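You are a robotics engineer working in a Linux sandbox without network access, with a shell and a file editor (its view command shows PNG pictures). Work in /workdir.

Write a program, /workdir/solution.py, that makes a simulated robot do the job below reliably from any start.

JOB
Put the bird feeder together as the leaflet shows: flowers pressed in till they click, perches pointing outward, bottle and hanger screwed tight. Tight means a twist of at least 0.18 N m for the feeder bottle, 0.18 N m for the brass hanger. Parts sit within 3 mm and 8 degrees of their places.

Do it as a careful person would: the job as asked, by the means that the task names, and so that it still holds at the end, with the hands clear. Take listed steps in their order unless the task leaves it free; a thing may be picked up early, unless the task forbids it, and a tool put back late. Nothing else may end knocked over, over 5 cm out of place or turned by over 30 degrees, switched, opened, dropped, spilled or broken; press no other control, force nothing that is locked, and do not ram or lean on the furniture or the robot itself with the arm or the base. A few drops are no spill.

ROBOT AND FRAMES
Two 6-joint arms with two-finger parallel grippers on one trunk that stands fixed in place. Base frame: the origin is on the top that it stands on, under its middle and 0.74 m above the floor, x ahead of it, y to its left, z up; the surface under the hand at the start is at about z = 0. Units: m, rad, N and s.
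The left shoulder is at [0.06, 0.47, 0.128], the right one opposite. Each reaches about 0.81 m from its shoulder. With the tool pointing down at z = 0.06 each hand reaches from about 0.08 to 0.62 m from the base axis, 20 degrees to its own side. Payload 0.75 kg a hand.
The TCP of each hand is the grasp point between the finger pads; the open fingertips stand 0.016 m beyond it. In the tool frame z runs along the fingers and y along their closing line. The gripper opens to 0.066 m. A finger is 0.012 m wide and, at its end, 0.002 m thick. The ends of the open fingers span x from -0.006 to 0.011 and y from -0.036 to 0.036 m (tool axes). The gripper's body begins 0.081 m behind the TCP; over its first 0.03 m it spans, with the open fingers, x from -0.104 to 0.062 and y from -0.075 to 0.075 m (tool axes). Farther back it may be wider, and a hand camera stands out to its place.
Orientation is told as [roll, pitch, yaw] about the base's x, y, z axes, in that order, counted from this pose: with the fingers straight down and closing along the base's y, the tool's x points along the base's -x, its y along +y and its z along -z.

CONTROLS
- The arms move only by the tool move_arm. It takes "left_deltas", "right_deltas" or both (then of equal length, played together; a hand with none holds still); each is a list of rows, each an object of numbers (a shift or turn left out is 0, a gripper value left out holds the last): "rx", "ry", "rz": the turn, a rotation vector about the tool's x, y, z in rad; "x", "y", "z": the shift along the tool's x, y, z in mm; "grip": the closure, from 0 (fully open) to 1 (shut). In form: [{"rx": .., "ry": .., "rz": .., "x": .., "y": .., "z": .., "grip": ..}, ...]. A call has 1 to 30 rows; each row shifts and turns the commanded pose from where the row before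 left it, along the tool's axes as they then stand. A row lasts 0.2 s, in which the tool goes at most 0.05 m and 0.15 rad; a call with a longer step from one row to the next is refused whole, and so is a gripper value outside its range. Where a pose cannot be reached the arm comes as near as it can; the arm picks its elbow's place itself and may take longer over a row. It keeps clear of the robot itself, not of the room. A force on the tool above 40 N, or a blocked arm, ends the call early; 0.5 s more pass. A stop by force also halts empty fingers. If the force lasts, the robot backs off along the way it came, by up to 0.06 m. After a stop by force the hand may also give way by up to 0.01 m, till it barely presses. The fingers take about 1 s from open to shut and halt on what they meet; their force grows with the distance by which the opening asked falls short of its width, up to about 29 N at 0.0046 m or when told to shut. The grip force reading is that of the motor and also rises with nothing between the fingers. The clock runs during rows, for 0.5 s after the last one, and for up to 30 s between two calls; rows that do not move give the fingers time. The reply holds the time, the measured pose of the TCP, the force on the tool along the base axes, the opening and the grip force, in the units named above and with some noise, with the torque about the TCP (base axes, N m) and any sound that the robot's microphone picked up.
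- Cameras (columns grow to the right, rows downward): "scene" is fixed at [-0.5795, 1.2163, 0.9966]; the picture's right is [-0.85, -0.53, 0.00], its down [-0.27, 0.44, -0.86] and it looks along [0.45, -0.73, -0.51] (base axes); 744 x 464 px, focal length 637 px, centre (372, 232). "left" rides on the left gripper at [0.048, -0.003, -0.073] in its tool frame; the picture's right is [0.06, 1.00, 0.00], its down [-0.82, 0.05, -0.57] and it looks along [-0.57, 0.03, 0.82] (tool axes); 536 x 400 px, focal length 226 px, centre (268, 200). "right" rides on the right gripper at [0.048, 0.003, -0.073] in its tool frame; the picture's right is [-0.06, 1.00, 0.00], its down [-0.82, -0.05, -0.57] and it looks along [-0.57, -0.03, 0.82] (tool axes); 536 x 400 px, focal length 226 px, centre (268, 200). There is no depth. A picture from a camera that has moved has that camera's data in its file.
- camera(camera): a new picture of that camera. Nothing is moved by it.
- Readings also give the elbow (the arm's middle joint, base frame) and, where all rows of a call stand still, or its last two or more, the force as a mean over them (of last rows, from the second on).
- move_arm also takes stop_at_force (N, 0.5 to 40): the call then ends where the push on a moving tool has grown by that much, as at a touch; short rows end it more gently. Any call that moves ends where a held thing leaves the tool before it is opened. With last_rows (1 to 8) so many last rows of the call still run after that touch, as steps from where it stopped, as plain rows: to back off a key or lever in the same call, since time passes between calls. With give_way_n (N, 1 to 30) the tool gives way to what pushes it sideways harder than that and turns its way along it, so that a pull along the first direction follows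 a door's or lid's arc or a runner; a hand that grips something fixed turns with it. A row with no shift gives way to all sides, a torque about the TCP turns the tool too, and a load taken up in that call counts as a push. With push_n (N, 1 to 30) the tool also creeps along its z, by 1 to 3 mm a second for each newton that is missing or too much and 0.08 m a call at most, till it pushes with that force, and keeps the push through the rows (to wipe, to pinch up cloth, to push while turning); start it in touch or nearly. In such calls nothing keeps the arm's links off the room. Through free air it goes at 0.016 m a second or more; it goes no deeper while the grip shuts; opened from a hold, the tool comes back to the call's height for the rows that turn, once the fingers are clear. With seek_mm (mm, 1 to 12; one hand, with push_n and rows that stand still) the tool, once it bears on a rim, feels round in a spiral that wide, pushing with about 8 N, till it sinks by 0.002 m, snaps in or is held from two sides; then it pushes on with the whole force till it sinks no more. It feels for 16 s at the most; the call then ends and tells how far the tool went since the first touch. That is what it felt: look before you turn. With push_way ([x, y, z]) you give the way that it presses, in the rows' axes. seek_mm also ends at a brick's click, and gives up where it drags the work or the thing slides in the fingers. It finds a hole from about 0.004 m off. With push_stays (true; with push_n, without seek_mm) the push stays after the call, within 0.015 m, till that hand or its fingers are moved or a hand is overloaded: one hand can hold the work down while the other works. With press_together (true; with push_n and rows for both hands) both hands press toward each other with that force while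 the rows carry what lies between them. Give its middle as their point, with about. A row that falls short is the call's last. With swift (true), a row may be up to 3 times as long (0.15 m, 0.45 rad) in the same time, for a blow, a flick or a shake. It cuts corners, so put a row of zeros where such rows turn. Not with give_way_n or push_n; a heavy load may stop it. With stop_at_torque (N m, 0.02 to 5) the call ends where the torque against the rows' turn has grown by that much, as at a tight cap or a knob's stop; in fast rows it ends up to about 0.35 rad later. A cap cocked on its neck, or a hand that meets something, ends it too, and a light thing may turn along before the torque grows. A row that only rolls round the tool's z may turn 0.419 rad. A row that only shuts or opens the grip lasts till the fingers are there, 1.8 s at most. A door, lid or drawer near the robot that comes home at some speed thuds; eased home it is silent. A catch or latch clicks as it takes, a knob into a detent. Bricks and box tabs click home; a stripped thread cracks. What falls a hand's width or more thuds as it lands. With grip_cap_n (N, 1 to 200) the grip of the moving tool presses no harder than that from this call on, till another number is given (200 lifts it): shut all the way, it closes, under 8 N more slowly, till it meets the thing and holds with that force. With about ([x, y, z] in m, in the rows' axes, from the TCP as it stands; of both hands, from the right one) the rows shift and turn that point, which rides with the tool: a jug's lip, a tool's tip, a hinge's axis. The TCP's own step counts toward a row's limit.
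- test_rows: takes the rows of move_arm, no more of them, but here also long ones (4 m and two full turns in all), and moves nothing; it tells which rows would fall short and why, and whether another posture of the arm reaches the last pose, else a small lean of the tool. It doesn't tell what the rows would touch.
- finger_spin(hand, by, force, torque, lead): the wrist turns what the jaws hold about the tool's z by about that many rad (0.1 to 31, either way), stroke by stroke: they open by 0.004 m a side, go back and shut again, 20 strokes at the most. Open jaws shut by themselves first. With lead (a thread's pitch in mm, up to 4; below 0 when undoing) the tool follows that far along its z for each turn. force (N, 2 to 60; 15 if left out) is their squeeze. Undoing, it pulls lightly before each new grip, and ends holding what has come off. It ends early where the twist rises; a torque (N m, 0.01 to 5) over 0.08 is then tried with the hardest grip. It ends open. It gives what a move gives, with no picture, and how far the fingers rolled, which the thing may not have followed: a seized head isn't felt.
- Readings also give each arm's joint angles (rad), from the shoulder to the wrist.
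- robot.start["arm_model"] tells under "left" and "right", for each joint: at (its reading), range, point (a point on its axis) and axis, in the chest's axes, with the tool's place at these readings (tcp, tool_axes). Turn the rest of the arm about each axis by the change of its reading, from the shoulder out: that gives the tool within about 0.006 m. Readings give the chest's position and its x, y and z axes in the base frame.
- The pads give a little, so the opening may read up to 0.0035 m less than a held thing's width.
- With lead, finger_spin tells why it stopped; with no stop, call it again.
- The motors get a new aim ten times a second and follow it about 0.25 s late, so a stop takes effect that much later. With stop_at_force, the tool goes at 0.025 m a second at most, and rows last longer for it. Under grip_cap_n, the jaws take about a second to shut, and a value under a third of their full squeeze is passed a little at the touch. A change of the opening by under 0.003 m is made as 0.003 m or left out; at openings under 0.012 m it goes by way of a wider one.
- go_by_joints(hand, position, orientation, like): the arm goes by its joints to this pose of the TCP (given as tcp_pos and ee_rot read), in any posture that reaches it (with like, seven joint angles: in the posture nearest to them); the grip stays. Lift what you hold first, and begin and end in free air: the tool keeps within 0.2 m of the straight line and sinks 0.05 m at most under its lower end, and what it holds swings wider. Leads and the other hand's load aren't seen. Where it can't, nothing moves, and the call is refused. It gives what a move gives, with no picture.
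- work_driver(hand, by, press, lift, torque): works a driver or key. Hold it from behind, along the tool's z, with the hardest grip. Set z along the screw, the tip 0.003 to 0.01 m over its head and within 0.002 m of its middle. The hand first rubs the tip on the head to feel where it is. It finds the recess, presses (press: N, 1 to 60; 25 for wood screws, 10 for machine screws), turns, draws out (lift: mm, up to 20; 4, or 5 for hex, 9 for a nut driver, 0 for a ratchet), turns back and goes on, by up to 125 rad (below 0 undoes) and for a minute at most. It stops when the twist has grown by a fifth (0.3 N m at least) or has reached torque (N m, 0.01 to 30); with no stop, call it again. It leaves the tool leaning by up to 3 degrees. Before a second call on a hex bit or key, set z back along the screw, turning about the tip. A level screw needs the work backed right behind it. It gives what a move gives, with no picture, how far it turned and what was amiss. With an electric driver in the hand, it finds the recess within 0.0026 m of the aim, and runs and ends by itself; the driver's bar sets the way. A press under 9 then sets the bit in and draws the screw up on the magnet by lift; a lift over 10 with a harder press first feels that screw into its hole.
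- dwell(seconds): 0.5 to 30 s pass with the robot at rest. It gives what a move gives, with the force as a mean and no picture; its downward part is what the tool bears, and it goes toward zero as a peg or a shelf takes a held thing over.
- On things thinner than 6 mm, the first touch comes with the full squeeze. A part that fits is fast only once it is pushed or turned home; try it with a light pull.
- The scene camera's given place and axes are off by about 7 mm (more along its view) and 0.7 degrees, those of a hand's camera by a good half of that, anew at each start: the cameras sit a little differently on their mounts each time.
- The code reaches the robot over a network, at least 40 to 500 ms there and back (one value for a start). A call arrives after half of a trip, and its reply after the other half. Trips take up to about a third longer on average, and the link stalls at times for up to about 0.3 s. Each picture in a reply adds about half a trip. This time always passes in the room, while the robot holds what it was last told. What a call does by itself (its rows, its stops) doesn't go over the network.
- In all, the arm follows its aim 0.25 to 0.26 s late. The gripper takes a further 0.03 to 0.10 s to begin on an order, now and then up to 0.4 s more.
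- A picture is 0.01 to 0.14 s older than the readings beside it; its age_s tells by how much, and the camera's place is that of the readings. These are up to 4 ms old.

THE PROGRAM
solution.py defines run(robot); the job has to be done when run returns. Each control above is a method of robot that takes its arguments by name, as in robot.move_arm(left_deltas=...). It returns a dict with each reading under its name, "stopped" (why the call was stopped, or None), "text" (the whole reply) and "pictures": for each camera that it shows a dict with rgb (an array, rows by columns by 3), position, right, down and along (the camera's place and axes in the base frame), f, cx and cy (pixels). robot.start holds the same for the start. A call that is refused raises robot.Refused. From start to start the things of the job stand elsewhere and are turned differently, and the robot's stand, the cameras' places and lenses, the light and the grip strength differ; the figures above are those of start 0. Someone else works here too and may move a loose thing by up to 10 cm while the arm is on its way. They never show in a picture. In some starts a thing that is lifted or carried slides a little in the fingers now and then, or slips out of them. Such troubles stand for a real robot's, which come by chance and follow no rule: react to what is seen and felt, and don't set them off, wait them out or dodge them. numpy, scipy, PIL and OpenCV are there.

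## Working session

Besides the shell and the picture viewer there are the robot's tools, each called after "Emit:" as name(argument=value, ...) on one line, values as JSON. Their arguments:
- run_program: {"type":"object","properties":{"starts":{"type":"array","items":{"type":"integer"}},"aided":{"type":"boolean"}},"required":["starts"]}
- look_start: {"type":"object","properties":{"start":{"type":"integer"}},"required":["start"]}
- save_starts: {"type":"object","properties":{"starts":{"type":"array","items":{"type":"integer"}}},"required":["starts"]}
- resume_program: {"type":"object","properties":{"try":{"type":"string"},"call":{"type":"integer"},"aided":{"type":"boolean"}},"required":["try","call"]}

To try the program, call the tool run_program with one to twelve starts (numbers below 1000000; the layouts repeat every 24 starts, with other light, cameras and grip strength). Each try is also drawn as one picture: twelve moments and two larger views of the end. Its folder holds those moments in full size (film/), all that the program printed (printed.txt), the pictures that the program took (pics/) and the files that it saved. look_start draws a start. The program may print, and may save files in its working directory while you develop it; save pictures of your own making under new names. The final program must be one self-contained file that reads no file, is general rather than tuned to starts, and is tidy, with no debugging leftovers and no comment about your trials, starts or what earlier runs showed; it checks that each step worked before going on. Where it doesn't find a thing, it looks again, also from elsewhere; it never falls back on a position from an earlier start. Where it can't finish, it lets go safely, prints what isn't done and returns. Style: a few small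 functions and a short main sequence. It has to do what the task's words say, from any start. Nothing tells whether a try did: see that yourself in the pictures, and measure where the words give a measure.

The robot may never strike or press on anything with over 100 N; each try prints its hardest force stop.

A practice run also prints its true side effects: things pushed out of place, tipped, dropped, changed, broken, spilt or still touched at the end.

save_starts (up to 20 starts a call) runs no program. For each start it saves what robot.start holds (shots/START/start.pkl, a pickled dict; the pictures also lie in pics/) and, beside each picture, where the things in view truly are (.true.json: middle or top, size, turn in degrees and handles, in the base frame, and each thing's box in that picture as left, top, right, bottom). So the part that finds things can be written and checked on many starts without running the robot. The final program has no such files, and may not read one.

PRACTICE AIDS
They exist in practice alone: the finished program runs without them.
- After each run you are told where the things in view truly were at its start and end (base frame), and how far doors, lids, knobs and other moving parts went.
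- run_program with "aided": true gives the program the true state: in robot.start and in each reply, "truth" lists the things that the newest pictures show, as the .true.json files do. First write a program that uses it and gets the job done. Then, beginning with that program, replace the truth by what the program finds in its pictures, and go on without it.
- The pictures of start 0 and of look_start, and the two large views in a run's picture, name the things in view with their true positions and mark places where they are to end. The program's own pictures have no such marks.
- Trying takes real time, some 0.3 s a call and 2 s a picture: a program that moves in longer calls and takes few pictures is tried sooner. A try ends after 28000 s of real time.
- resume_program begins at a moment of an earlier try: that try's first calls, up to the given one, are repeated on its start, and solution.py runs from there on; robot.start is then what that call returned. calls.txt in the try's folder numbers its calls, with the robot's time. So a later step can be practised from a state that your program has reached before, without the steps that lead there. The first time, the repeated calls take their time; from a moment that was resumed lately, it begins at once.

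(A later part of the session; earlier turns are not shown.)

```bash
cd /workdir; ls; ls runs | tail -15; wc -l src/*.py; cat src/a_geom.py src/b_arm.py
```

```text
__pycache__
dev
mk.sh
pics
runs
shots
solution.py
src
src_v1
src_v2
src_v3
src_v4
src_v5
src_v6
src_v7
src_v8
start0
summ.py
v.png
v1.png
v2.png
v3.png
v_bottle.png
v_flower.png
v_hanger.png
v_moat.png
v_perch.png
v_seal.png
029_start118
029_start119
030_start113
031_start120
031_start121
031_start122
031_start123
031_start124
031_start125
031_start126
031_start127
031_start128
031_start129
031_start130
031_start131
  103 src/a_geom.py
  254 src/b_arm.py
  215 src/c_vision.py
  141 src/d_parts.py
  315 src/e_world.py
  217 src/f_look.py
  101 src/g_plan.py
  176 src/h_handle.py
  262 src/i_fit.py
  153 src/j_job.py
 1937 total
"""Put the bird feeder together with two arms, guided by their hand cameras.

Poses are 4x4 matrices in the base frame; shapes are lists of convex point sets.
"""
import contextlib
import copy
import functools
import itertools

import cv2
import numpy as np
from scipy.optimize import least_squares
from scipy.spatial import ConvexHull
from scipy.spatial.transform import Rotation

MM = 0.001
DEG = np.pi / 180
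X, Y, Z = np.eye(3)
inv = np.linalg.inv
norm = np.linalg.norm


class Trouble(Exception):
    """A step could not be done."""


class Setback(Trouble):
    """One try at a step failed; it may be tried again."""


class Blocked(Setback):
    """A part cannot be gripped or brought to its goal as things lie."""


# ---------------------------------------------------------------- geometry

def pose(shift=(0, 0, 0), turn=(0, 0, 0)):
    """Pose, or stack of poses, from shifts and rotation vectors."""
    shift, turn = np.broadcast_arrays(np.asarray(shift, float), np.asarray(turn, float))
    T = np.zeros(shift.shape[:-1] + (4, 4))
    R = Rotation.from_rotvec(turn.reshape(-1, 3).copy()).as_matrix()
    T[..., :3, :3], T[..., :3, 3], T[..., 3, 3] = R.reshape(T[..., :3, :3].shape), shift, 1
    return T


def turned(axis, angle):
    return pose(turn=np.multiply.outer(angle, axis))


def raised(T, height):
    return pose(height * Z) @ T


def rotvec(T):
    return Rotation.from_matrix(T[..., :3, :3]).as_rotvec()


def apply(T, points):
    return points @ np.swapaxes(T[..., :3, :3], -1, -2) + (
        T[..., None, :3, 3] if np.ndim(points) > 1 else T[..., :3, 3])


def tilt(T):
    return np.arccos(np.clip(T[..., 2, 2], -1, 1))


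def ramp(x, zero, one):
    return np.clip((x - zero) / (one - zero), 0, 1)


def around(n):
    return np.arange(n) * 2 * np.pi / n


def lathe(*profile, n=24):
    """Solid of revolution through (radius, height) pairs in mm."""
    a, grow = around(n), 1 + (np.pi / n) ** 2 / 3
    return MM * np.vstack([np.c_[grow * r * np.cos(a), grow * r * np.sin(a), np.full(n, z)]
                           for r, z in profile])


def ring(*profile, n=24):
    rims = lathe(*profile, n=n).reshape(-1, n, 3)
    return [rims[:, [i - 1, i]].reshape(-1, 3) for i in range(n)]


def box(xs, ys, zs):
    """Box between limits in mm."""
    return MM * np.array([(x, y, z) for x in xs for y in ys for z in zs], float)


def skin(pieces, spacing):
    """Points spread over the surface of a shape."""
    points = []
    for piece in pieces:
        for corners in piece[ConvexHull(piece).simplices]:
            n = int(norm(corners - np.roll(corners, 1, 0), axis=1).max() / spacing * 2) + 1
            mix = [(i, j, n - i - j) for i in range(n + 1) for j in range(n + 1 - i)]
            points.append(np.array(mix) / n @ corners)
    points = np.vstack(pieces + points)
    return points[np.unique(np.round(points / spacing), axis=0, return_index=True)[1]]


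# ---------------------------------------------------------------- arms

DOWN = turned(Y, np.pi)                 # the tool's axes at roll = pitch = yaw = 0
UPPER_ARM = np.array([0.05955, 0, 0.3])
FOREARM, HAND = 0.3, 0.1998
LOWEST = np.array([-2.9, -1.7, 0.1, -2.6, 0.25, -2.9])
HIGHEST = np.array([2.9, 1.15, 2.9, 2.6, 2.1, 2.9])
STRETCH = 0.598                         # farthest the wrist is sent from the shoulder
SLIP = np.array([2, 3, 4, 5, 5, 5]) * 0.001     # the least that each joint moves by
STIFFNESS = np.array([150, 275, 240, 50, 50, 15])   # of the joints, in N m per rad
DRAG = 8.5                              # more upward force than the joints' friction accounts for
WIDEST = 0.066


def finger(side, opening):
    """One finger in the tool's axes: its blade and its root."""
    blade = MM * np.array([(-2, 0, 16.4), (9, 0, 16.4), (-2, 2, 16.4), (9, 2, 16.4),
                           (-21, 5, -38), (19, 5, -38), (-21, 26, -38), (19, 26, -38)])
    root = box((-26, 26), (6, 34), (-60, -38))
    return [(piece + Y * opening / 2) * (1, side, 1) for piece in (blade, root)]


def chain(q):
    """Poses of the elbow, the wrist and the TCP from the shoulder, for joint angles q."""
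    q = np.moveaxis(q, -1, 0)
    elbow = (turned(Z, q[0]) @ turned(Y, q[1]) @ pose(UPPER_ARM) @ turned(Y, q[2] - np.pi / 2))
    wrist = elbow @ pose(FOREARM * X) @ turned(X, q[3]) @ turned(Y, q[4])
    return elbow, wrist, wrist @ turned(X, q[5]) @ pose(HAND * X, np.pi / 2 * Y)


def lag(q, way):
    """How far the soft joints rest from their aim after moving the given way."""
    elbow, wrist, tool = chain(q)
    lever = [(T[..., :2, 3] * np.stack([np.cos(q[..., 0]), np.sin(q[..., 0])], -1)).sum(-1)
             for T in (elbow, wrist, tool)]
    load = 7.0 * lever[0] + 6.4 * lever[1] + 3.2 * lever[2]
    sag, band = np.zeros(q.shape), np.zeros(q.shape) + (3, 7.5, 7, 3.5, 4, 3.5)
    sag[..., 1], sag[..., 2] = 3.9 + 2.95 * load, 8
    band[..., 1] += 1.95 * np.abs(load)
    return 0.001 * (sag - way * band)


class Arm:
    """One arm. Its readings are off by constant joint offsets, which calibrate() finds."""
    residue = np.eye(4)     # what was rounded off the last row
    played = 0              # rows since the last move by the joints

    def __init__(self, robot, name):
        self.robot, self.name = robot, name
        side = 1 if name == "right" else -1
        self.signs = np.array([side, 1, 1, side, 1, side])
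        self.base = pose((0.06, -0.47 * side, 0.128))
        self.home = pose((0.3, -0.47 * side, 0.3)) @ DOWN
        self.offset = np.zeros(6)
        self.trim = np.zeros(6)         # learnt part of each joint's lag
        self.held, self.heard = None, ""
        self.other = None
        self.balance = np.float32(1)    # colour balance of its camera
        self.read(robot.start)
        self.aim, self.aim_known = self.reading, False
        self.given_mount = inv(self.tool) @ camera_pose(robot.start["pictures"][name])
        self.mount = self.given_mount

    def forward(self, q):
        return self.base @ chain(q)[2]

    def inverse(self, T, stretch=STRETCH):
        """Joint angles for tool poses, and how far within the arm's limits they lie."""
        wrist = T[..., :3, 3] - HAND * T[..., :3, 2] - self.base[:3, 3]
        span, upper = norm(wrist, axis=-1), norm(UPPER_ARM)
        kink = np.arctan2(UPPER_ARM[0], UPPER_ARM[2])
        d = np.clip(span, 0.05, stretch)
        q0 = np.arctan2(wrist[..., 1], wrist[..., 0])
        q1 = (np.arccos(wrist[..., 2] / span) - kink
              - np.arccos((upper ** 2 + d ** 2 - FOREARM ** 2) / (2 * upper * d)))
        q2 = kink + np.arccos((d ** 2 - upper ** 2 - FOREARM ** 2) / (2 * upper * FOREARM))
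        M = turned(Y, np.pi / 2 - q1 - q2) @ turned(Z, -q0) @ T @ turned(Y, -np.pi / 2)
        q = np.stack([q0, q1, q2, np.arctan2(M[..., 1, 0], -M[..., 2, 0]),
                      np.arccos(np.clip(M[..., 0, 0], -1, 1)),
                      np.arctan2(M[..., 0, 1], M[..., 0, 2])], -1)
        room = np.minimum(q - self.offset - LOWEST, HIGHEST + self.offset - q).min(-1)
        return q, np.minimum(room, 10 * np.minimum(STRETCH - span, span - 0.17))

    def joints_read(self, T):
        return self.inverse(T, 0.6055)[0]

    def read(self, reply):
        turn = Rotation.from_euler("xyz", reply[self.name + "_ee_rot"]).as_rotvec()
        self.reading = self.joints_read(pose(reply[self.name + "_tcp_pos"], turn) @ DOWN)
        self.opening = reply[self.name + "_opening"]
        self.reply = reply

    @property
    def q(self):
        return self.reading + self.offset

    @property
    def tool(self):
        return self.forward(self.q)

    def rows(self, rows, **options):
        """Play rows; False if they ended early, after which neither arm's aim is known."""
        reply = self.robot.move_arm(**{self.name + "_deltas": rows}, **options)
        self.heard += reply.get("heard") or ""
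        self.played += len(rows)
        ended = reply["stopped"] or "out of reach" in reply["text"]
        for arm in (self, self.other):
            arm.read(reply)
            if ended:
                arm.aim, arm.aim_known = arm.reading, False
        if self.held and self.opening < self.held.width - 3.5 * MM:
            part = self.held.part
            part.T, part.support = part.kind.grounded(self.tool @ self.held.T), 0
            self.held = None
            raise Setback(f"the {part.kind.name} slipped out of the fingers")
        return not ended

    @property
    def twist(self):
        """The torque against a forward roll of the tool."""
        return -self.forward(self.reading)[:3, 2] @ self.reply[self.name + "_torque"]

    def roll(self, angle):
        """Turn the last joint to an angle."""
        n = int(abs(angle - self.aim[5]) / 0.41) + 1
        step = round(float(angle - self.aim[5]) / n, 3)
        self.aim = np.r_[self.aim[:5], self.aim[5] + n * step]
        self.rows([{"rz": step}] * n)

    def grip(self, opening, force=200):
        if abs(opening - self.opening) > 1.5 * MM:
            closure = float(np.clip(1 - opening / WIDEST, 0, 1))
            self.rows([{"grip": closure}, {}], grip_cap_n=force)

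    def row(self, step):
        """A step as a row of round numbers, so that the aim does not drift."""
        step = self.residue @ step
        shift, turn = step[:3, 3].round(4), rotvec(step).round(3)
        self.residue = inv(pose(shift, turn)) @ step
        return dict(zip(("x", "y", "z", "rx", "ry", "rz"), np.r_[shift / MM, turn].round(3).tolist()))

    def play(self, aims):
        """Command a series of joint readings; False if the move was stopped."""
        rows = []
        for aim in np.clip(aims, LOWEST - 0.03, HIGHEST + 0.03):
            for n in itertools.count(2):
                poses = self.forward(np.linspace(self.aim, aim, n))
                steps = inv(poses[:-1]) @ poses[1:]
                if max(norm(steps[:, :3, 3], axis=1)) < 0.048 and max(norm(rotvec(steps), axis=1)) < 0.145:
                    break
            rows += map(self.row, steps)
            self.aim = aim
        rows.append({})
        return all(self.rows(rows[i:i + 30]) for i in range(0, len(rows), 30))

    def aims(self, path, boost=0.0):
        """What to command for a series of true joint angles: each joint is led by its lag."""
        way = np.clip(np.diff(path, axis=0, prepend=[self.q]) / 0.0004, -1, 1)
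        return path - self.offset - lag(path, way) - self.trim + way * boost

    def follow(self, path, boost=0.0):
        """Move through true joint angles and come to rest."""
        aims = self.aims(np.vstack([path, path[-1]]), boost)
        return self.play(np.insert(aims, -1, aims[-2], 0))

    def glide(self, goal, step=0.012):
        """Move the tool straight to a pose, by steps of the given length."""
        start = self.tool
        move = inv(start) @ goal
        n = int(max(norm(move[:3, 3]), 0.2 * norm(rotvec(move))) / step) + 1
        t = np.arange(1, n + 1)[:, None] / n
        return self.follow(self.inverse(start @ pose(t * move[:3, 3], t * rotvec(move)))[0])

    def sink(self, depth):
        """Go down step by step, till something holds the hand up; gives how much is left to go."""
        start, left = self.tool, [depth]
        path = self.inverse(pose(-np.outer(np.arange(0.002, depth + 0.007, 0.002), Z)) @ start)[0]
        for aim in self.aims(path):
            free = self.play([aim])
            left.append(depth + (self.tool - start)[2, 3])
            stuck = len(left) > 2 and left[-3] - left[-1] < 1 * MM
            if not free or left[-1] < 1 * MM or (stuck and self.reply[self.name + "_ft_force"][2] > DRAG):
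                break
        return left[-1]

    def stir(self, radius):
        """Strain the wrist once round a circle, so that a peg which rests on a rim slips in."""
        circle = radius * np.c_[np.cos(around(8)), np.sin(around(8))]
        steps = np.zeros((10, 6))
        steps[:9, 3:5] = circle[[*range(8), 0]] @ np.linalg.pinv(self.jacobian()[:2, 3:5], 0.2).T
        self.play(self.aim + steps)

    def bear(self, force, over=None):
        """Bear down on what the hand touches, keeping over a pose if one is given.

        Only the shoulder is led past its friction, as the other joints would drag the tool aside.
        A force of 0 takes the strain out of the joints.
        """
        q = self.q if over is None else self.inverse(raised(over, (self.tool - over)[2, 3]))[0]
        q = q - force * self.jacobian()[2] / STIFFNESS
        aim = q - self.offset - lag(q, np.eye(6)[1] * (force > 0)) - self.trim
        if self.aim_known:
            self.play(np.linspace(self.aim, np.r_[aim[:5], self.aim[5]], 2 + int(force / 7))[1:])

    def miss(self, goal):
        move = inv(self.tool) @ goal
        return max(norm(move[:3, 3]), 0.04 * norm(rotvec(move)))

    def jacobian(self):
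        """Shift and turn of the tool, in the base's axes, for a small move of each joint."""
        tool, moved = self.tool, self.forward(self.q + 1e-4 * np.eye(6))
        return np.c_[(moved - tool)[:, :3, 3], rotvec(moved @ inv(tool))].T / 1e-4

    def settle(self, goal, aside=1.2 * MM, above=1.5 * MM, tries=8):
        """Nudge the tool onto a pose. The joints slip in jumps, so as few as possible move."""
        scale = 1 / np.array([aside, aside, above, 0.02, 0.02, 0.02])
        boost = np.zeros(6)
        for _ in range(tries):
            q, tool = self.q, self.tool
            error = scale * np.r_[(goal - tool)[:3, 3], rotvec(goal @ inv(tool))]
            if max(norm(error[:2]), *np.abs(error[2:])) < 1:
                return True
            J, choices = scale[:, None] * self.jacobian(), []
            for used in list(itertools.product((0, 1), repeat=6))[1:]:
                step = np.linalg.lstsq(J * used, error, rcond=None)[0] * used
                step = np.sign(step) * np.maximum(np.abs(step), SLIP)
                choices.append((norm(error - J @ step) ** 2 + norm(J * used * SLIP * 0.7) ** 2, step))
            step = min(choices, key=lambda choice: choice[0])[1]
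            if not self.follow(q + step[None], boost):
                break
            stuck = np.abs(self.q - q) < 0.3 * np.abs(step)
            boost = np.where(stuck, boost + 0.002, 0)
            self.trim += 0.25 * np.clip(self.q - q - step, -0.01, 0.01) * ~stuck
        return False

    def jump(self, q):
        """Go by the joints, which also makes the commanded pose known."""
        aim = q - self.offset - lag(q, np.clip((q - self.q) / 0.01, -1, 1))
        T = self.forward(aim)
        angles = Rotation.from_matrix((T @ DOWN)[:3, :3]).as_euler("xyz")
        try:
            self.read(self.robot.go_by_joints(
                hand=self.name, position=T[:3, 3].tolist(), orientation=angles.tolist(),
                like=np.insert(aim * self.signs, 2, 0).tolist()))
        except self.robot.Refused:
            self.follow(q[None])
            return
        self.aim_known, self.played = not self.reply["stopped"], 0
        self.aim = aim if self.aim_known else self.reading

    def picture(self):
        return Picture(self, self.robot.camera(camera=self.name)["pictures"][self.name])
```

```bash
cd /workdir; cat src/g_plan.py src/h_handle.py
```

```text
# ---------------------------------------------------------------- planning

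BACKED_OFF = pose(-0.04 * Z)            # the hand comes and leaves along its fingers
SIGHT = np.array([-0.47, 0, 0.88])      # from the camera to the fingertips, in the tool's axes
REGRASP = 3.0                           # the cost of putting a part down on its way


def effort(world, part, poses):
    """How awkward it is to hold a part at some poses, by [pose, spin, arm, grasp]."""
    choices = part.kind.grasps
    tools = (poses[:, None] @ part.kind.spins)[:, :, None] @ np.array([g.T for g in choices])
    i, s, k = np.nonzero((tilt(tools) > 118 * DEG) & (np.abs(tools[..., 2, 1]) < 0.45))
    costs, tools = np.full(tools.shape[:2] + (2, len(choices)), np.inf), tools[i, s, k]
    widths = np.array([round(grasp.width / MM) for grasp in choices])[k]
    basic = (np.array([grasp.cost for grasp in choices])[k] + (np.pi - tilt(tools)) ** 2
             + np.arccos(np.clip(-tools[:, 2, :3] @ SIGHT, -1, 1)) ** 2 + 6 * tools[:, 2, 1] ** 2)
    for T in world.mishaps:
        basic += 3 * ((norm((tools - T)[:, :3, 3], axis=1) < 0.07) & (norm(tools - T, axis=(1, 2)) < 0.6))
    tight, loose = world.relief(2, part), world.relief(7, part)
    for (j, arm), width in itertools.product(enumerate(world.arms), set(widths)):
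        hand = np.vstack([hand_points(min(width + 2 * GAP / MM, 66)), blade_edges(width)])
        for n in np.array_split(np.flatnonzero(widths == width), len(tools) // 400 + 1):
            q, room = arm.inverse(np.array([tools[n], tools[n] @ BACKED_OFF, raised(tools[n], 0.03)]))
            within = room.min(0) > 0.04
            n, q, room = n[within], q[:2, within], room.min(0)[within]
            if len(n):
                hits, cramped = (relief.arm_clearance(arm, q, hand).min(0) < -1.5 * MM
                                 for relief in (tight, loose))
                cost = basic[n] + ramp(room, 0.35, 0) + 1.5 * cramped + 0.2 * q[0, :, 3] ** 2
                costs[i[n], s[n], j, k[n]] = np.where(hits, np.inf, cost)
    return costs


def table_grid(step):
    x, y = np.mgrid[0.1:0.5:step, -0.5:0.51:step].reshape(2, -1)
    return np.c_[x, y, 0 * x]


def reaches(world, places):
    """Level distances of places from the two shoulders."""
    return np.array([norm((places - arm.base[:3, 3])[..., :2], axis=-1) for arm in world.arms])


def put_downs(world, part, stands):
    """Poses on free spots all over the table."""
    kind, grid, poses = part.kind, table_grid(0.015), []
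    grid = grid[reaches(world, grid).min(0) < 0.52]
    room = np.minimum(world.relief(0, part).room(grid), norm(grid - world.site, axis=1) - SITE_RADIUS)
    for stand in stands:
        footing = norm(((kind.corners - kind.centre) @ stand[:3, :3].T)[:, :2], axis=1).max()
        spots = grid[room >= min(footing + 0.025, np.sort(room)[-60])]
        chosen = [spots[norm(spots - part.place, axis=1).argmin()]]
        while len(chosen) < 24:
            chosen.append(spots[norm(spots[:, None] - chosen, axis=2).min(1).argmax()])
        poses += [kind.grounded(kind.headings(stand, 12), spot) for spot in chosen]
    return np.concatenate(poses)


def plan(world, part, goals, fitting, regrasp):
    """The next move that brings a part toward one of some goal poses.

    Gives the arm, the grasp, the pose to bring it to and the number of that goal, or None
    where the part first has to be put down and gripped anew, at the cost `regrasp`.
    """
    def carrying(poses):
        return 1.5 * norm(poses[:, :3, 3] - part.place, axis=1)[:, None, None, None]

    kind = part.kind
    takes = effort(world, part, part.T[None])[0]
    take = takes.min(0)
    unfit = [0 if grasp.fits or not fitting else np.inf for grasp in kind.grasps]
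    poses, costs = goals, 2 * effort(world, part, goals) + unfit + carrying(goals)
    if take.min() < np.inf and (take + costs).min() > take.min() + costs.min() + regrasp:
        stops = put_downs(world, part, kind.stands)
        there, again = (effort(world, part, T) + carrying(T) for T in (stops, kind.settled(stops)))
        onward = costs.min((0, 1))
        for _ in range(2):
            through = there + regrasp + (again + onward).min((1, 2, 3), keepdims=True)
            onward = np.minimum(onward, through.min((0, 1)))
        poses, costs = np.concatenate([goals, stops]), np.concatenate([costs, through])
    if (take + costs).min() == np.inf:
        raise Blocked(f"there is no way to move the {kind.name}")
    i, s, j, k = np.unravel_index((take + costs).argmin(), costs.shape)
    part.T = part.T @ kind.spins[takes[:, j, k].argmin()]
    return world.arms[j], kind.grasps[k], poses[i] @ kind.spins[s], i if i < len(goals) else None


def choose_site(world):
    """A place where both arms can work on the feeder, and the parts that lie in the way."""
    sites = table_grid(0.01)
    sites = sites[sites[:, 0] > 0.195]
    far = reaches(world, sites)
    room = Relief(ROBOT + world.holders + world.leaflet, 0).room(sites)
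    cost = (100 * np.maximum(far.min(0) - 0.49, 0) + 30 * np.maximum(far.max(0) - 0.515, 0)
            + 300 * np.maximum(0.105 - room, 0) + 10 * np.maximum(0.23 - sites[:, 0], 0))
    overlaps = np.array([norm((sites[:, None] - apply(part.T, part.kind.skin))[..., :2], axis=-1)
                         .min(1) < SITE_RADIUS for part in world.loose]).reshape(-1, len(sites))
    best = np.argmin(cost + overlaps.sum(0))
    return sites[best], [part for part, overlap in zip(world.loose, overlaps[:, best]) if overlap]


# ---------------------------------------------------------------- picking and placing

SLID = (0.7 * MM, 1.5 * MM, 3 * MM, 0.5 * DEG, 0.5 * DEG, 3 * DEG)
SWUNG = (3 * MM, 1.5 * MM, 3 * MM, 2 * DEG, 10 * DEG, 3 * DEG)
WRENCHED = np.array([pose(PAD - slide * MM * Z, np.radians([0, swing, roll])) @ pose(-PAD)
                     for slide in (0, 7) for swing in (-30, 0, 30) for roll in (-25, 0, 25)])


class Held:
    """A part in a hand, with its pose in the tool's axes and the opening at which it is held."""

    def __init__(self, part, T, width):
        self.part, self.T, self.width = part, T, width
        self.origin, self.seen = part.T, True


def pick(world, arm, part, grasp):
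    """Grip a part on the table, after a last look at it."""
    arm.grip(grasp.opening)
    travel(world, arm, part.T @ grasp.T @ BACKED_OFF)
    planned, picture = part.place, arm.picture()
    fit = Fit(picture, part.kind, part.T, ON_TABLE, 18)
    seen = fit.quality > 0.5 or merit(fit, part.kind)
    if not seen or norm(apply(fit.T, part.kind.centre) - planned) > 0.012:
        world.renew([picture], part)
        raise Setback(f"the {part.kind.name} is not where it was")
    part.T = fit.T
    goal = part.T @ grasp.T
    if arm.glide(goal @ pose(-0.016 * Z), 0.008):
        arm.settle(goal @ pose(-0.016 * Z), 1.5 * MM, 2 * MM, 3)
    if arm.aim_known and arm.glide(goal, 0.005):
        arm.settle(goal, 2 * MM, 1.2 * MM, 2)
    in_hand = inv(arm.tool) @ part.T
    in_hand[1, 3] -= (in_hand @ grasp.T)[1, 3]
    if arm.aim_known and arm.miss(goal) < 0.007:
        arm.grip(0, part.kind.squeeze)
    say('pick', part.kind.name, arm.name, 'miss', (inv(goal) @ arm.tool)[:3, 3] * 1000, 'q', round(fit.quality, 2), 'open', arm.opening, arm.reply[arm.name + '_grasp_force'])
    if not -0.004 < arm.opening - grasp.width < 0.003:
        release(arm, grasp.opening)
        raise Setback(f"the {part.kind.name} was not gripped as meant")
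    arm.held = Held(part, in_hand, arm.opening)
    lift_off(world, arm)


def lift_off(world, arm):
    """Lift the held part. If it lies against something, it is first drawn away from that."""
    shifts = pose(np.vstack([np.zeros(3), 0.012 * turned(Z, around(16))[:, :3, 0]]))
    points = apply(shifts @ arm.tool, riding_points(arm))
    close = (world.relief(8, arm.held.part).under(points) > points[..., 2].clip(0) + 0.004).sum(1)
    say('close', close[0], close.min())
    if close[0] > 3 * close.min() + 6:
        arm.glide(raised(shifts[close.argmin()] @ arm.tool, 0.002), 0.003)
        arm.held.origin = shifts[close.argmin()] @ arm.held.origin
    arm.glide(raised(arm.tool, 0.015), 0.005)


def release(arm, opening=None):
    """Open the fingers and draw them back."""
    arm.held = None
    arm.grip(opening or min(arm.opening + 2 * GAP, WIDEST))
    arm.glide(arm.tool @ BACKED_OFF)


def see_held(arm):
    """A picture, from which the held part's pose in the fingers is renewed."""
    def fitted(T, spread):
        return Fit(picture, kind, picture.tool @ T, spread, 18, picture.tool @ pose(PAD))

    held, picture = arm.held, arm.picture()
    kind = held.part.kind
    fit = slid = swung = fitted(held.T, SLID)
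    if slid.quality < 0.6 and kind is not FLOWER:       # a flower's swing does not show
        guesses = WRENCHED @ held.T if slid.quality < 0.3 else [held.T]
        swung = max((fitted(T, SWUNG) for T in guesses), key=lambda fit: fit.support)
        if swung.quality > 0.4 and swung.support > 1.13 * slid.support:
            fit = swung
    change = inv(pose(PAD)) @ inv(picture.tool) @ fit.T @ inv(held.T) @ pose(PAD)
    say('held', kind.name, change[:3, 3] * 1000, rotvec(change) / DEG, 'q', round(fit.quality, 2), round(slid.support), round(swung.support), 'open', arm.opening)
    held.seen = fit.quality > 0.27
    if held.seen:
        held.T = inv(picture.tool) @ fit.T
    held.part.T = picture.tool @ held.T
    return picture


def put_down(world, arm, T):
    """Stand the held part on the table at a pose."""
    part = arm.held.part
    travel(world, arm, raised(T, 0.02) @ inv(arm.held.T))
    see_held(arm)
    arm.glide(raised(T, 0.008) @ inv(arm.held.T), 0.006)
    arm.glide(raised(T, -0.002) @ inv(arm.held.T), 0.003)
    say('put', (inv(T) @ arm.tool @ arm.held.T)[:3, 3] * 1000, arm.reply[arm.name + '_ft_force'])
    part.T = T
    release(arm)


def reach_for(world, places, shifts=np.zeros((1, 3)), merits=np.zeros(1)):
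    """Hold the closed fingertips over the first of some places that they can get at.

    Gives the arm, the tool's pose at the touch and the best of some shifts to make from there.
    """
    for place in places:
        spot, mark = np.r_[place[:2], world.relief(2).under(place)], Part(SPOT, None)
        costs = (effort(world, mark, pose([spot])) + effort(world, mark, pose(spot + shifts))
                 - merits[:, None, None, None])
        if costs.min() < np.inf:
            break
    else:
        raise Blocked("the fingertips cannot get at a part")
    i, s, j, k = np.unravel_index(costs.argmin(), costs.shape)
    arm, T = world.arms[j], pose(spot) @ SPOT.spins[s] @ SPOT.grasps[k].T
    arm.grip(0)
    travel(world, arm, raised(T, 0.012))
    return arm, T, shifts[i]


def drag(world, part):
    """Draw a part that cannot be gripped toward open ground, under the closed fingertips."""
    ways = turned(Z, around(16))[:, :3, 0]
    room = world.relief(0, part).room(part.place + np.multiply.outer((0.02, 0.04, 0.06), ways))
    places = [part.place] + [apply(part.T, piece.mean(0)) for piece in part.kind.pieces[:4]]
    arm, T, shift = reach_for(world, places, 0.06 * ways, 60 * np.minimum(room, 0.05).sum(0))
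    arm.sink(T[2, 3] - 0.006)
    path = arm.inverse(pose(np.linspace(0, shift, 9)[1:] - 0.003 * Z) @ arm.tool)[0]
    arm.play(arm.aims(path))
    arm.glide(raised(arm.tool, 0.03))
    say('dragged', part.kind.name, T[:3, 3] * 1000, shift, arm.name)


def take(world, part, goals, fitting, moves=0):
    """Pick a part up for its next move toward some goals; gives what plan() does, less the grasp."""
    try:
        if sum(norm(T[:3, 3] - part.place) < 0.07 for T in world.mishaps) > 3:
            world.mishaps = []
            raise Blocked(f"the {part.kind.name} cannot be gripped where it lies")
        arm, grasp, T, goal = plan(world, part, goals, fitting, REGRASP * (1 + moves / 2))
    except Blocked:
        if part is not world.dish:
            drag(world, part)
        raise
    say('plan', part.kind.name, part.place * 1000, round(tilt(part.T) / DEG), arm.name, 'tilts', round(180 - tilt(part.T @ grasp.T) / DEG), round(180 - tilt(T @ grasp.T) / DEG), goal, T[:3, 3] * 1000)
    world.attempt = [part.T @ grasp.T]
    pick(world, arm, part, grasp)
    world.attempt = [T @ grasp.T]
    return arm, T, goal


def watch_dish(world, picture):
    """Renew the dish's pose from a picture that must show it."""
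    fit = world.see_dish(picture)
    if not fit:
        raise Setback("the dish is not where it was")
    say('dish', (inv(world.dish.T) @ fit.T)[:3, 3] * 1000, rotvec(inv(world.dish.T) @ fit.T) / DEG, round(fit.quality, 2), round(fit.support))
    world.dish.T = fit.T


def line_up(world, arm, seat, height, aside=0.0):
    """Hold the part at a height over its seat, after a look from a little higher and aside."""
    def goal():
        return world.dish.T @ raised(seat, height) @ inv(arm.held.T)

    for _ in range(3):
        toward_camera = goal()[:3, 0] * (1, 1, 0)
        travel(world, arm, pose(0.006 * Z - aside * toward_camera / norm(toward_camera)) @ goal())
        watch_dish(world, see_held(arm))
        if not arm.held.seen:
            break
        if arm.miss(goal()) < 0.015 + aside:
            arm.glide(goal(), 0.004 + aside / 8)
            arm.settle(goal(), 0.7 * MM)
            say('lined', (inv(goal() @ arm.held.T) @ arm.tool @ arm.held.T)[:3, 3] * 1000)
            return
    raise Setback(f"the {arm.held.part.kind.name} could not be lined up")
```

```bash
cd /workdir; cat src/i_fit.py src/j_job.py
```

```text
# ---------------------------------------------------------------- putting parts on the dish

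NEAR_BY = pose(MM * np.array([(0, 0, 0), (0, 0, 0), (1.2, 0, 0), (-0.6, 1, 0), (-0.6, -1, 0)]))
PITCH = {BOTTLE: 3 * MM, HANGER: 1.25 * MM}
STARTED = {BOTTLE: 7 * MM, HANGER: 4 * MM}      # how far from its seat it is after its first turn
CLUTCH = {BOTTLE: 20, HANGER: 200}              # a squeeze that slips before the thread strips
STROKE = 2.8            # the wrist rolls between plus and minus this angle
TIGHT = 0.26            # the twist to reach: 0.18 N m, the wrist's own friction and a margin
SEATED = (1.5 * MM, 1.5 * MM, 4 * MM, 2 * DEG, 2 * DEG, 4 * DEG)


def lower(world, arm, seat, inside=np.inf):
    """Let the held part sink toward its seat; gives the height over it at which it is held up.

    It is stirred where that is more than `inside`.
    """
    for radius in (0, 4 * MM, 6 * MM):
        if radius:
            arm.stir(radius)
        height = arm.sink((arm.tool @ arm.held.T - world.dish.T @ seat)[2, 3])
        say('lower', (inv(world.dish.T @ seat) @ arm.tool @ arm.held.T)[:3, 3] * 1000, arm.reply[arm.name + '_ft_force'], radius)
        if height < inside or not arm.aim_known:
            break
    return height


def height_over(world, arm, seat, leeway=3.5 * MM):
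    """How far a picture shows the held part to be above its seat; endless if it is not over it."""
    if dish := world.see_dish(see_held(arm)):
        world.dish.T = dish.T
    off = inv(world.dish.T @ seat) @ arm.held.part.T
    say('over', off[:3, 3] * 1000, rotvec(off) / DEG)
    return off[2, 3] if arm.held.seen and norm(off[:2, 3]) < leeway else np.inf


def press(arm, over, forces):
    """Bear down harder and harder, keeping over a tool pose; True once something has clicked."""
    for force in forces:
        if "snap" not in arm.heard:
            arm.bear(force, over)
            say('bear', force, (arm.tool - over)[:3, 3] @ (over @ turned(Y, np.pi))[:3, :3] * 1000, arm.reply[arm.name + '_ft_force'])
    arm.bear(0)
    return "snap" in arm.heard


def press_on_top(world, seat, forces):
    """Press a part that stands on the dish home with the fingertips; True if it clicks."""
    arm, T, _ = reach_for(world, [(world.dish.T @ seat)[:3, 3]])
    arm.heard = ""
    arm.settle(raised(T, 0.012), tries=3)
    held_up = arm.sink(0.022) > 2 * MM
    say('on top', arm.name, round(180 - tilt(T) / DEG), (arm.tool - T)[:3, 3] * 1000, held_up)
    clicked = press(arm, T, forces if held_up else ())
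    arm.glide(arm.tool @ BACKED_OFF)
    return clicked


def press_in(world, arm, seat):
    """Press the held flower into its port till it clicks, if need be from above after letting go."""
    arm.heard = ""
    for near in NEAR_BY:
        line_up(world, arm, seat @ near, 0.014)
        height = lower(world, arm, seat, 7.2 * MM)
        if height < 7.5 * MM or "snap" in arm.heard:
            break
        arm.glide(raised(arm.tool, 0.012))
    else:
        raise Setback("the flower does not find its port")
    if press(arm, world.dish.T @ seat @ inv(arm.held.T), (14, 19, 24)):
        return
    if min(height_over(world, arm, seat, 6 * MM), height) < 5.5 * MM:
        release(arm)
        if press_on_top(world, seat, (16, 23, 30)):
            return
    raise Setback("the flower does not click in")


def set_in(world, arm, seat, rim, enough, aside=0.0):
    """Set the held part into or over its mate, whose rim it meets at a height above its seat."""
    for near in NEAR_BY:
        line_up(world, arm, seat @ near, rim + 0.005, aside)
        if lower(world, arm, seat, enough) < rim - 0.005:
            arm.bear(0)
            if height_over(world, arm, seat) < enough:
                return
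        arm.glide(raised(world.dish.T @ seat, rim + 0.008) @ inv(arm.held.T), 0.006)
    raise Setback(f"the {arm.held.part.kind.name} does not go down to its seat")


def slip_on(world, arm, seat):
    """Slip the held seal over the neck. If it sticks there, push it down with both fingertips."""
    set_in(world, arm, seat, 0.019, 0.014)
    release(arm)
    for _ in range(3):
        offset = seat_offset(world, arm.picture(), SEAL, seat)
        if offset is not None and offset[2] < 2.5 * MM:
            return
        arm.grip(0.038)
        arm.roll(arm.aim[5] - np.copysign(np.pi / 2, arm.aim[5]))
        down = over_axis(world, arm, 0.05)
        arm.glide(raised(down, 0.028))
        arm.settle(raised(down, 0.028), tries=3)
        arm.sink(0.028)
        st(arm, 'on seal')
        arm.bear(14, down)
        st(arm, 'on seal')
        arm.bear(0)
        arm.glide(raised(down, 0.035))
        arm.grip(WIDEST)


def start_thread(world, arm, seat, aside=0.0):
    """Set the held part on its thread and give it a first turn about its own axis."""
    kind = arm.held.part.kind
    seat = raised(seat, -STARTED[kind])
    seat = seat @ turned(Z, arm.inverse(world.dish.T @ seat @ inv(arm.held.T))[0][5] + STROKE)
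    for near in NEAR_BY:
        line_up(world, arm, seat @ near, 0.015, aside)
        if tilt(arm.tool) < 172 * DEG:
            break
        lower(world, arm, seat)
        arm.bear(8)
        part, start, before = arm.tool @ arm.held.T, arm.aim, arm.tool[2, 3]
        st(arm, 'borne')
        turns = turned(Z, -np.linspace(0, STROKE - arm.aim[5], 41)[1:])
        aims = start + arm.inverse(part @ turns @ inv(arm.held.T))[0] - arm.q
        arm.play(aims)
        st(arm, 'first turn')
        sunk, twist = before - arm.tool[2, 3], arm.twist
        taken = height_over(world, arm, seat) < 0.008 or sunk > 0.6 * PITCH[kind]
        upright = arm.held.seen and tilt(arm.held.part.T) < 12 * DEG
        if taken and upright and twist < 0.2:
            arm.bear(0)
            return
        arm.play([*aims[::-1], start])
        arm.glide(raised(arm.tool, 0.012), 0.003)
        if not upright:
            break
    raise Setback(f"the thread of the {kind.name} does not take")


def over_axis(world, arm, height):
    """The upright tool pose at a height on the feeder's axis, with the wrist rolled as it is."""
    q = arm.inverse(world.dish.T @ pose(height * Z) @ DOWN)[0]
    return arm.forward(np.r_[q[:5], np.clip(arm.q[5], -STROKE, STROKE)])


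def regrip(world, arm, kind, height):
    """Centre the open hand on the feeder's axis, roll the wrist back and grip."""
    watch_dish(world, arm.picture())
    goal = over_axis(world, arm, height)
    if arm.miss(goal) > 0.012:
        arm.settle(raised(goal, (arm.tool - goal)[2, 3]), tries=3)
    arm.glide(goal, 0.008)
    arm.settle(goal, tries=3)
    say('regrip miss', (inv(goal) @ arm.tool)[:3, 3] * 1000)
    if arm.miss(goal) > 0.005:
        raise Setback(f"the hand cannot be centred on the {kind.name}")
    arm.roll(-STROKE)
    arm.grip(0, CLUTCH[kind])
    st(arm, 'regripped')
    if not arm.aim_known or abs(arm.opening - kind.grasps[0].width) > 0.005:
        raise Setback(f"the {kind.name} was not gripped as meant")


def stroke(arm):
    """Turn the gripped part forward while bearing down on it; False once it resists."""
    arm.bear(10)
    for angle in np.linspace(arm.aim[5], STROKE - 0.3, 6)[1:]:
        arm.roll(angle)
        st(arm, 'stroke')
        if arm.twist > 0.17:
            return False
    return True


def tighten(arm):
    """Turn on by small steps; True once the last two readings show the twist to be reached."""
    twists = [arm.twist] * 2
    for step in range(5):
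        if np.mean(twists[-2:]) > TIGHT + 0.06 * (step == 0):
            break
        arm.roll(min(arm.aim[5] + max(TIGHT + 0.14 - arm.twist, 0.05) * (0.1 + 0.05 * step), 2.9))
        twists.append(arm.twist)
        st(arm, 'tighten')
    return np.mean(twists[-2:]) > TIGHT


def screw_tight(world, kind, seat):
    """Screw the last part down to its seat, stroke by stroke, and tighten it."""
    def height():
        return (world.fitted[-1][1] @ grasp.T)[2, 3]

    grasp = kind.grasps[0]
    arm = min(world.arms, key=lambda arm: norm(world.dish.place - arm.base[:3, 3])
              + 0.05 * arm.miss(over_axis(world, arm, height())))
    arm.grip(grasp.opening)
    travel(world, arm, over_axis(world, arm, height() + 0.04))
    try:
        for _ in range(12):
            regrip(world, arm, kind, height())
            free = stroke(arm)
            left = (world.fitted[-1][1] - seat)[2, 3] - 0.85 * PITCH[kind]
            world.fitted[-1] = kind, raised(seat, max(left, 0) * free)
            tight = not free and tighten(arm)
            arm.bear(0)
            if tight:
                return
            arm.grip(grasp.opening)
    finally:
        release(arm, grasp.opening)
    raise Trouble(f"the {kind.name} does not get tight")


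def seat_offset(world, picture, kind, seat):
    """How far a picture shows a fitted part to be beside and above its seat; None if unclear."""
    dish = world.see_dish(picture)
    if not dish:
        return None
    world.dish.T, T = dish.T, dish.T @ seat
    picture = picture.without([part.body for part in world.feeder()
                               if kind is PERCH and part.kind in (BOTTLE, MOAT)])
    fit = Fit(picture, kind, T, SEATED, 8, T)
    colour = colour_within(picture, kind, T)
    say('in place', kind.name, (inv(T) @ fit.T)[:3, 3] * 1000, rotvec(inv(T) @ fit.T) / DEG, round(fit.quality, 2), round(fit.support), 'colour', len(colour) and colour.mean().round(2), 'dish', round(dish.quality, 2))
    if fit.quality > 0.35 and fit.support > 15:
        return np.maximum((fit.T - T)[:3, 3], (-1, -1, 0))
    return np.full(3, np.inf) if len(colour) > 50 and colour.mean() < 0.25 else None


def review(world, picture, entry):
    """Count a fitted part as loose again if pictures from several sides speak against it.

    A perch neither clicks nor binds, so it must be seen on its seat. Gives its height over that.
    """
    kind, seat = entry
    against = 0
    for nth in range(6):
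        if nth:
            picture = look_at(world, apply(world.dish.T @ seat, kind.centre), 0.2, nth - 1)
        offset = seat_offset(world, picture, kind, seat)
        if offset is not None and norm(offset) < 4 * MM:
            return offset[2]
        against += offset is not None
        if against == 4:
            break
    if kind is PERCH or against >= 2:
        world.fitted = [other for other in world.fitted if other is not entry]
        world.loose.append(Part(kind, world.dish.T @ seat))
        raise Setback(f"a {kind.name} did not stay in its place")
    return 0


def check_perches(world):
    """Look at the perches, which only rest in their sockets, and push down any that sits high."""
    perches = [entry for entry in world.fitted if entry[0] is PERCH]
    picture = find_dish(world)
    high = [entry for entry in perches if review(world, picture, entry) > 0.9 * MM]
    for entry in high:
        with contextlib.suppress(Blocked):
            press_on_top(world, entry[1], [8])
        review(world, find_dish(world), entry)
# ---------------------------------------------------------------- the job

SEATS = {       # in the leaflet's order; threaded parts as they sit after their first turn
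    FLOWER: raised(PORTS, 26.5 * MM),
    PERCH: SOCKETS @ pose((0.6 * MM, 0, 10.7 * MM)),
    SEAL: pose([25 * MM * Z]),
    BOTTLE: pose([(32.5 * MM + STARTED[BOTTLE]) * Z]),
    MOAT: pose([158.8 * MM * Z]),
    HANGER: pose((180 * MM + STARTED[HANGER]) * Z, np.outer(around(12), Z)),
}
FASTEN = {
    FLOWER: press_in,
    PERCH: functools.partial(set_in, rim=0.014, enough=0.0065),
    SEAL: slip_on,
    BOTTLE: start_thread,
    MOAT: functools.partial(set_in, rim=0.031, enough=0.008, aside=0.042),
    HANGER: functools.partial(start_thread, aside=0.03),
}


def move(world, part, goals):
    """Move a part on the table toward one of some poses."""
    arm, T, _ = take(world, part, goals, False)
    put_down(world, arm, T)


def put_aside(world, part):
    if part := inspect(world, part):
        move(world, part, put_downs(world, part, [part.T]))


def position_dish(world):
    """Bring the dish to where both arms can work on it, clearing that place first."""
    for _ in range(10):
        world.site, in_the_way = choose_site(world)
        say('site', world.site * 1000, [p.kind.name for p in in_the_way])
        if in_the_way:
            put_aside(world, in_the_way[0])
            continue
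        world.update([find_dish(world)])
        if norm((world.dish.place - world.site)[:2]) < 0.01:
            return
        move(world, world.dish, pose(world.site) @ turned(Z, around(12)))
    raise Setback("the dish could not be brought within reach")


def fetch(world, kind):
    """Take a part of a kind in a grip that serves to fit it; gives the arm and the seat."""
    taken = [T[:3, 3] for fitted, T in world.fitted if fitted is kind]
    seats = np.array([T for T in SEATS[kind] if all(norm(T[:3, 3] - place) > 0.01 for place in taken)])
    for moves in range(6):
        part = find(world, kind)
        arm, T, goal = take(world, part, world.dish.T @ seats, True, moves)
        if goal is not None:
            return arm, inv(world.dish.T) @ T
        put_down(world, arm, T)
    raise Setback(f"the {kind.name} could not be got into the right grip")


def mount(world, kind):
    """Add one part of a kind to the feeder."""
    place = world.dish.place
    astray = norm((place - world.site)[:2]) > 0.025 or reaches(world, place).min() > 0.502
    if astray and world.lacks(BOTTLE):
        position_dish(world)
    arm, seat = fetch(world, kind)
    part = arm.held.part
    FASTEN[kind](world, arm, seat)
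    if kind is HANGER:
        seat = seat @ turned(Z, np.arctan2(*(inv(world.dish.T @ seat) @ part.T)[1::-1, 0]))
    if arm.held:
        release(arm)
    world.loose.remove(part)
    world.fitted.append((kind, seat))
    review(world, arm.picture(), world.fitted[-1])


def free_hands(world):
    """Put what is held back where it was taken from."""
    for arm in world.arms:
        if arm.held:
            put_down(world, arm, arm.held.origin)


def recover(world):
    """Free the hands, and find the dish and any part that has got lost."""
    free_hands(world)
    picture = find_dish(world)
    world.loose = [part for part in world.loose if part.support]
    world.update([picture])
    find_missing(world)


def persist(world, step, *args):
    """Do a step, with some more tries after setbacks."""
    world.mishaps = []
    for world.setbacks in range(10):
        world.attempt = []
        try:
            if world.setbacks and step is not survey:
                recover(world)
            return step(world, *args)
        except Setback as setback:
            print("Setback:", setback)
            say('SETBACK', setback)
            world.mishaps += world.attempt
    raise Trouble("there were too many setbacks")


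def assemble(world):
    """Add the parts in the leaflet's order, going back for any that has come off."""
    for _ in range(20):
        kind = next(filter(world.lacks, SEATS), None)
        if not kind:
            return
        checkpoint(kind.name + str(kind.count - world.lacks(kind)), world)
        persist(world, mount, kind)
        if kind in PITCH:
            world.slack = kind
            persist(world, screw_tight, kind, raised(world.fitted[-1][1], -STARTED[kind]))
            world.slack = None
        if kind in (PERCH, BOTTLE, HANGER) and not world.lacks(kind):
            persist(world, check_perches)
    raise Trouble("parts keep coming off")


def withdraw(world):
    """Let go safely and take both hands clear."""
    for _ in range(3):
        try:
            free_hands(world)
            for arm in sorted(world.arms, key=lambda arm: arm.miss(arm.home), reverse=True):
                go(world, arm, arm.home)
            return
        except (Trouble, world.robot.Refused) as trouble:
            print("While withdrawing:", trouble)


def run(robot):
    world = World(robot)
    try:
        for arm in world.arms:
            arm.jump(arm.inverse(arm.home)[0])
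        persist(world, survey)
        persist(world, position_dish)
        assemble(world)
        print("The feeder is put together.")
    except (Trouble, robot.Refused) as trouble:
        undone = [f"{world.lacks(kind)} x {kind.name} not fitted" for kind in SEATS if world.lacks(kind)]
        undone += [f"{world.slack.name} not tight"] if world.slack else []
        print(f"Stopped, as {trouble}: {', '.join(undone) or 'the last check is not done'}.")
        say('TROUBLE', trouble)
    withdraw(world)
```

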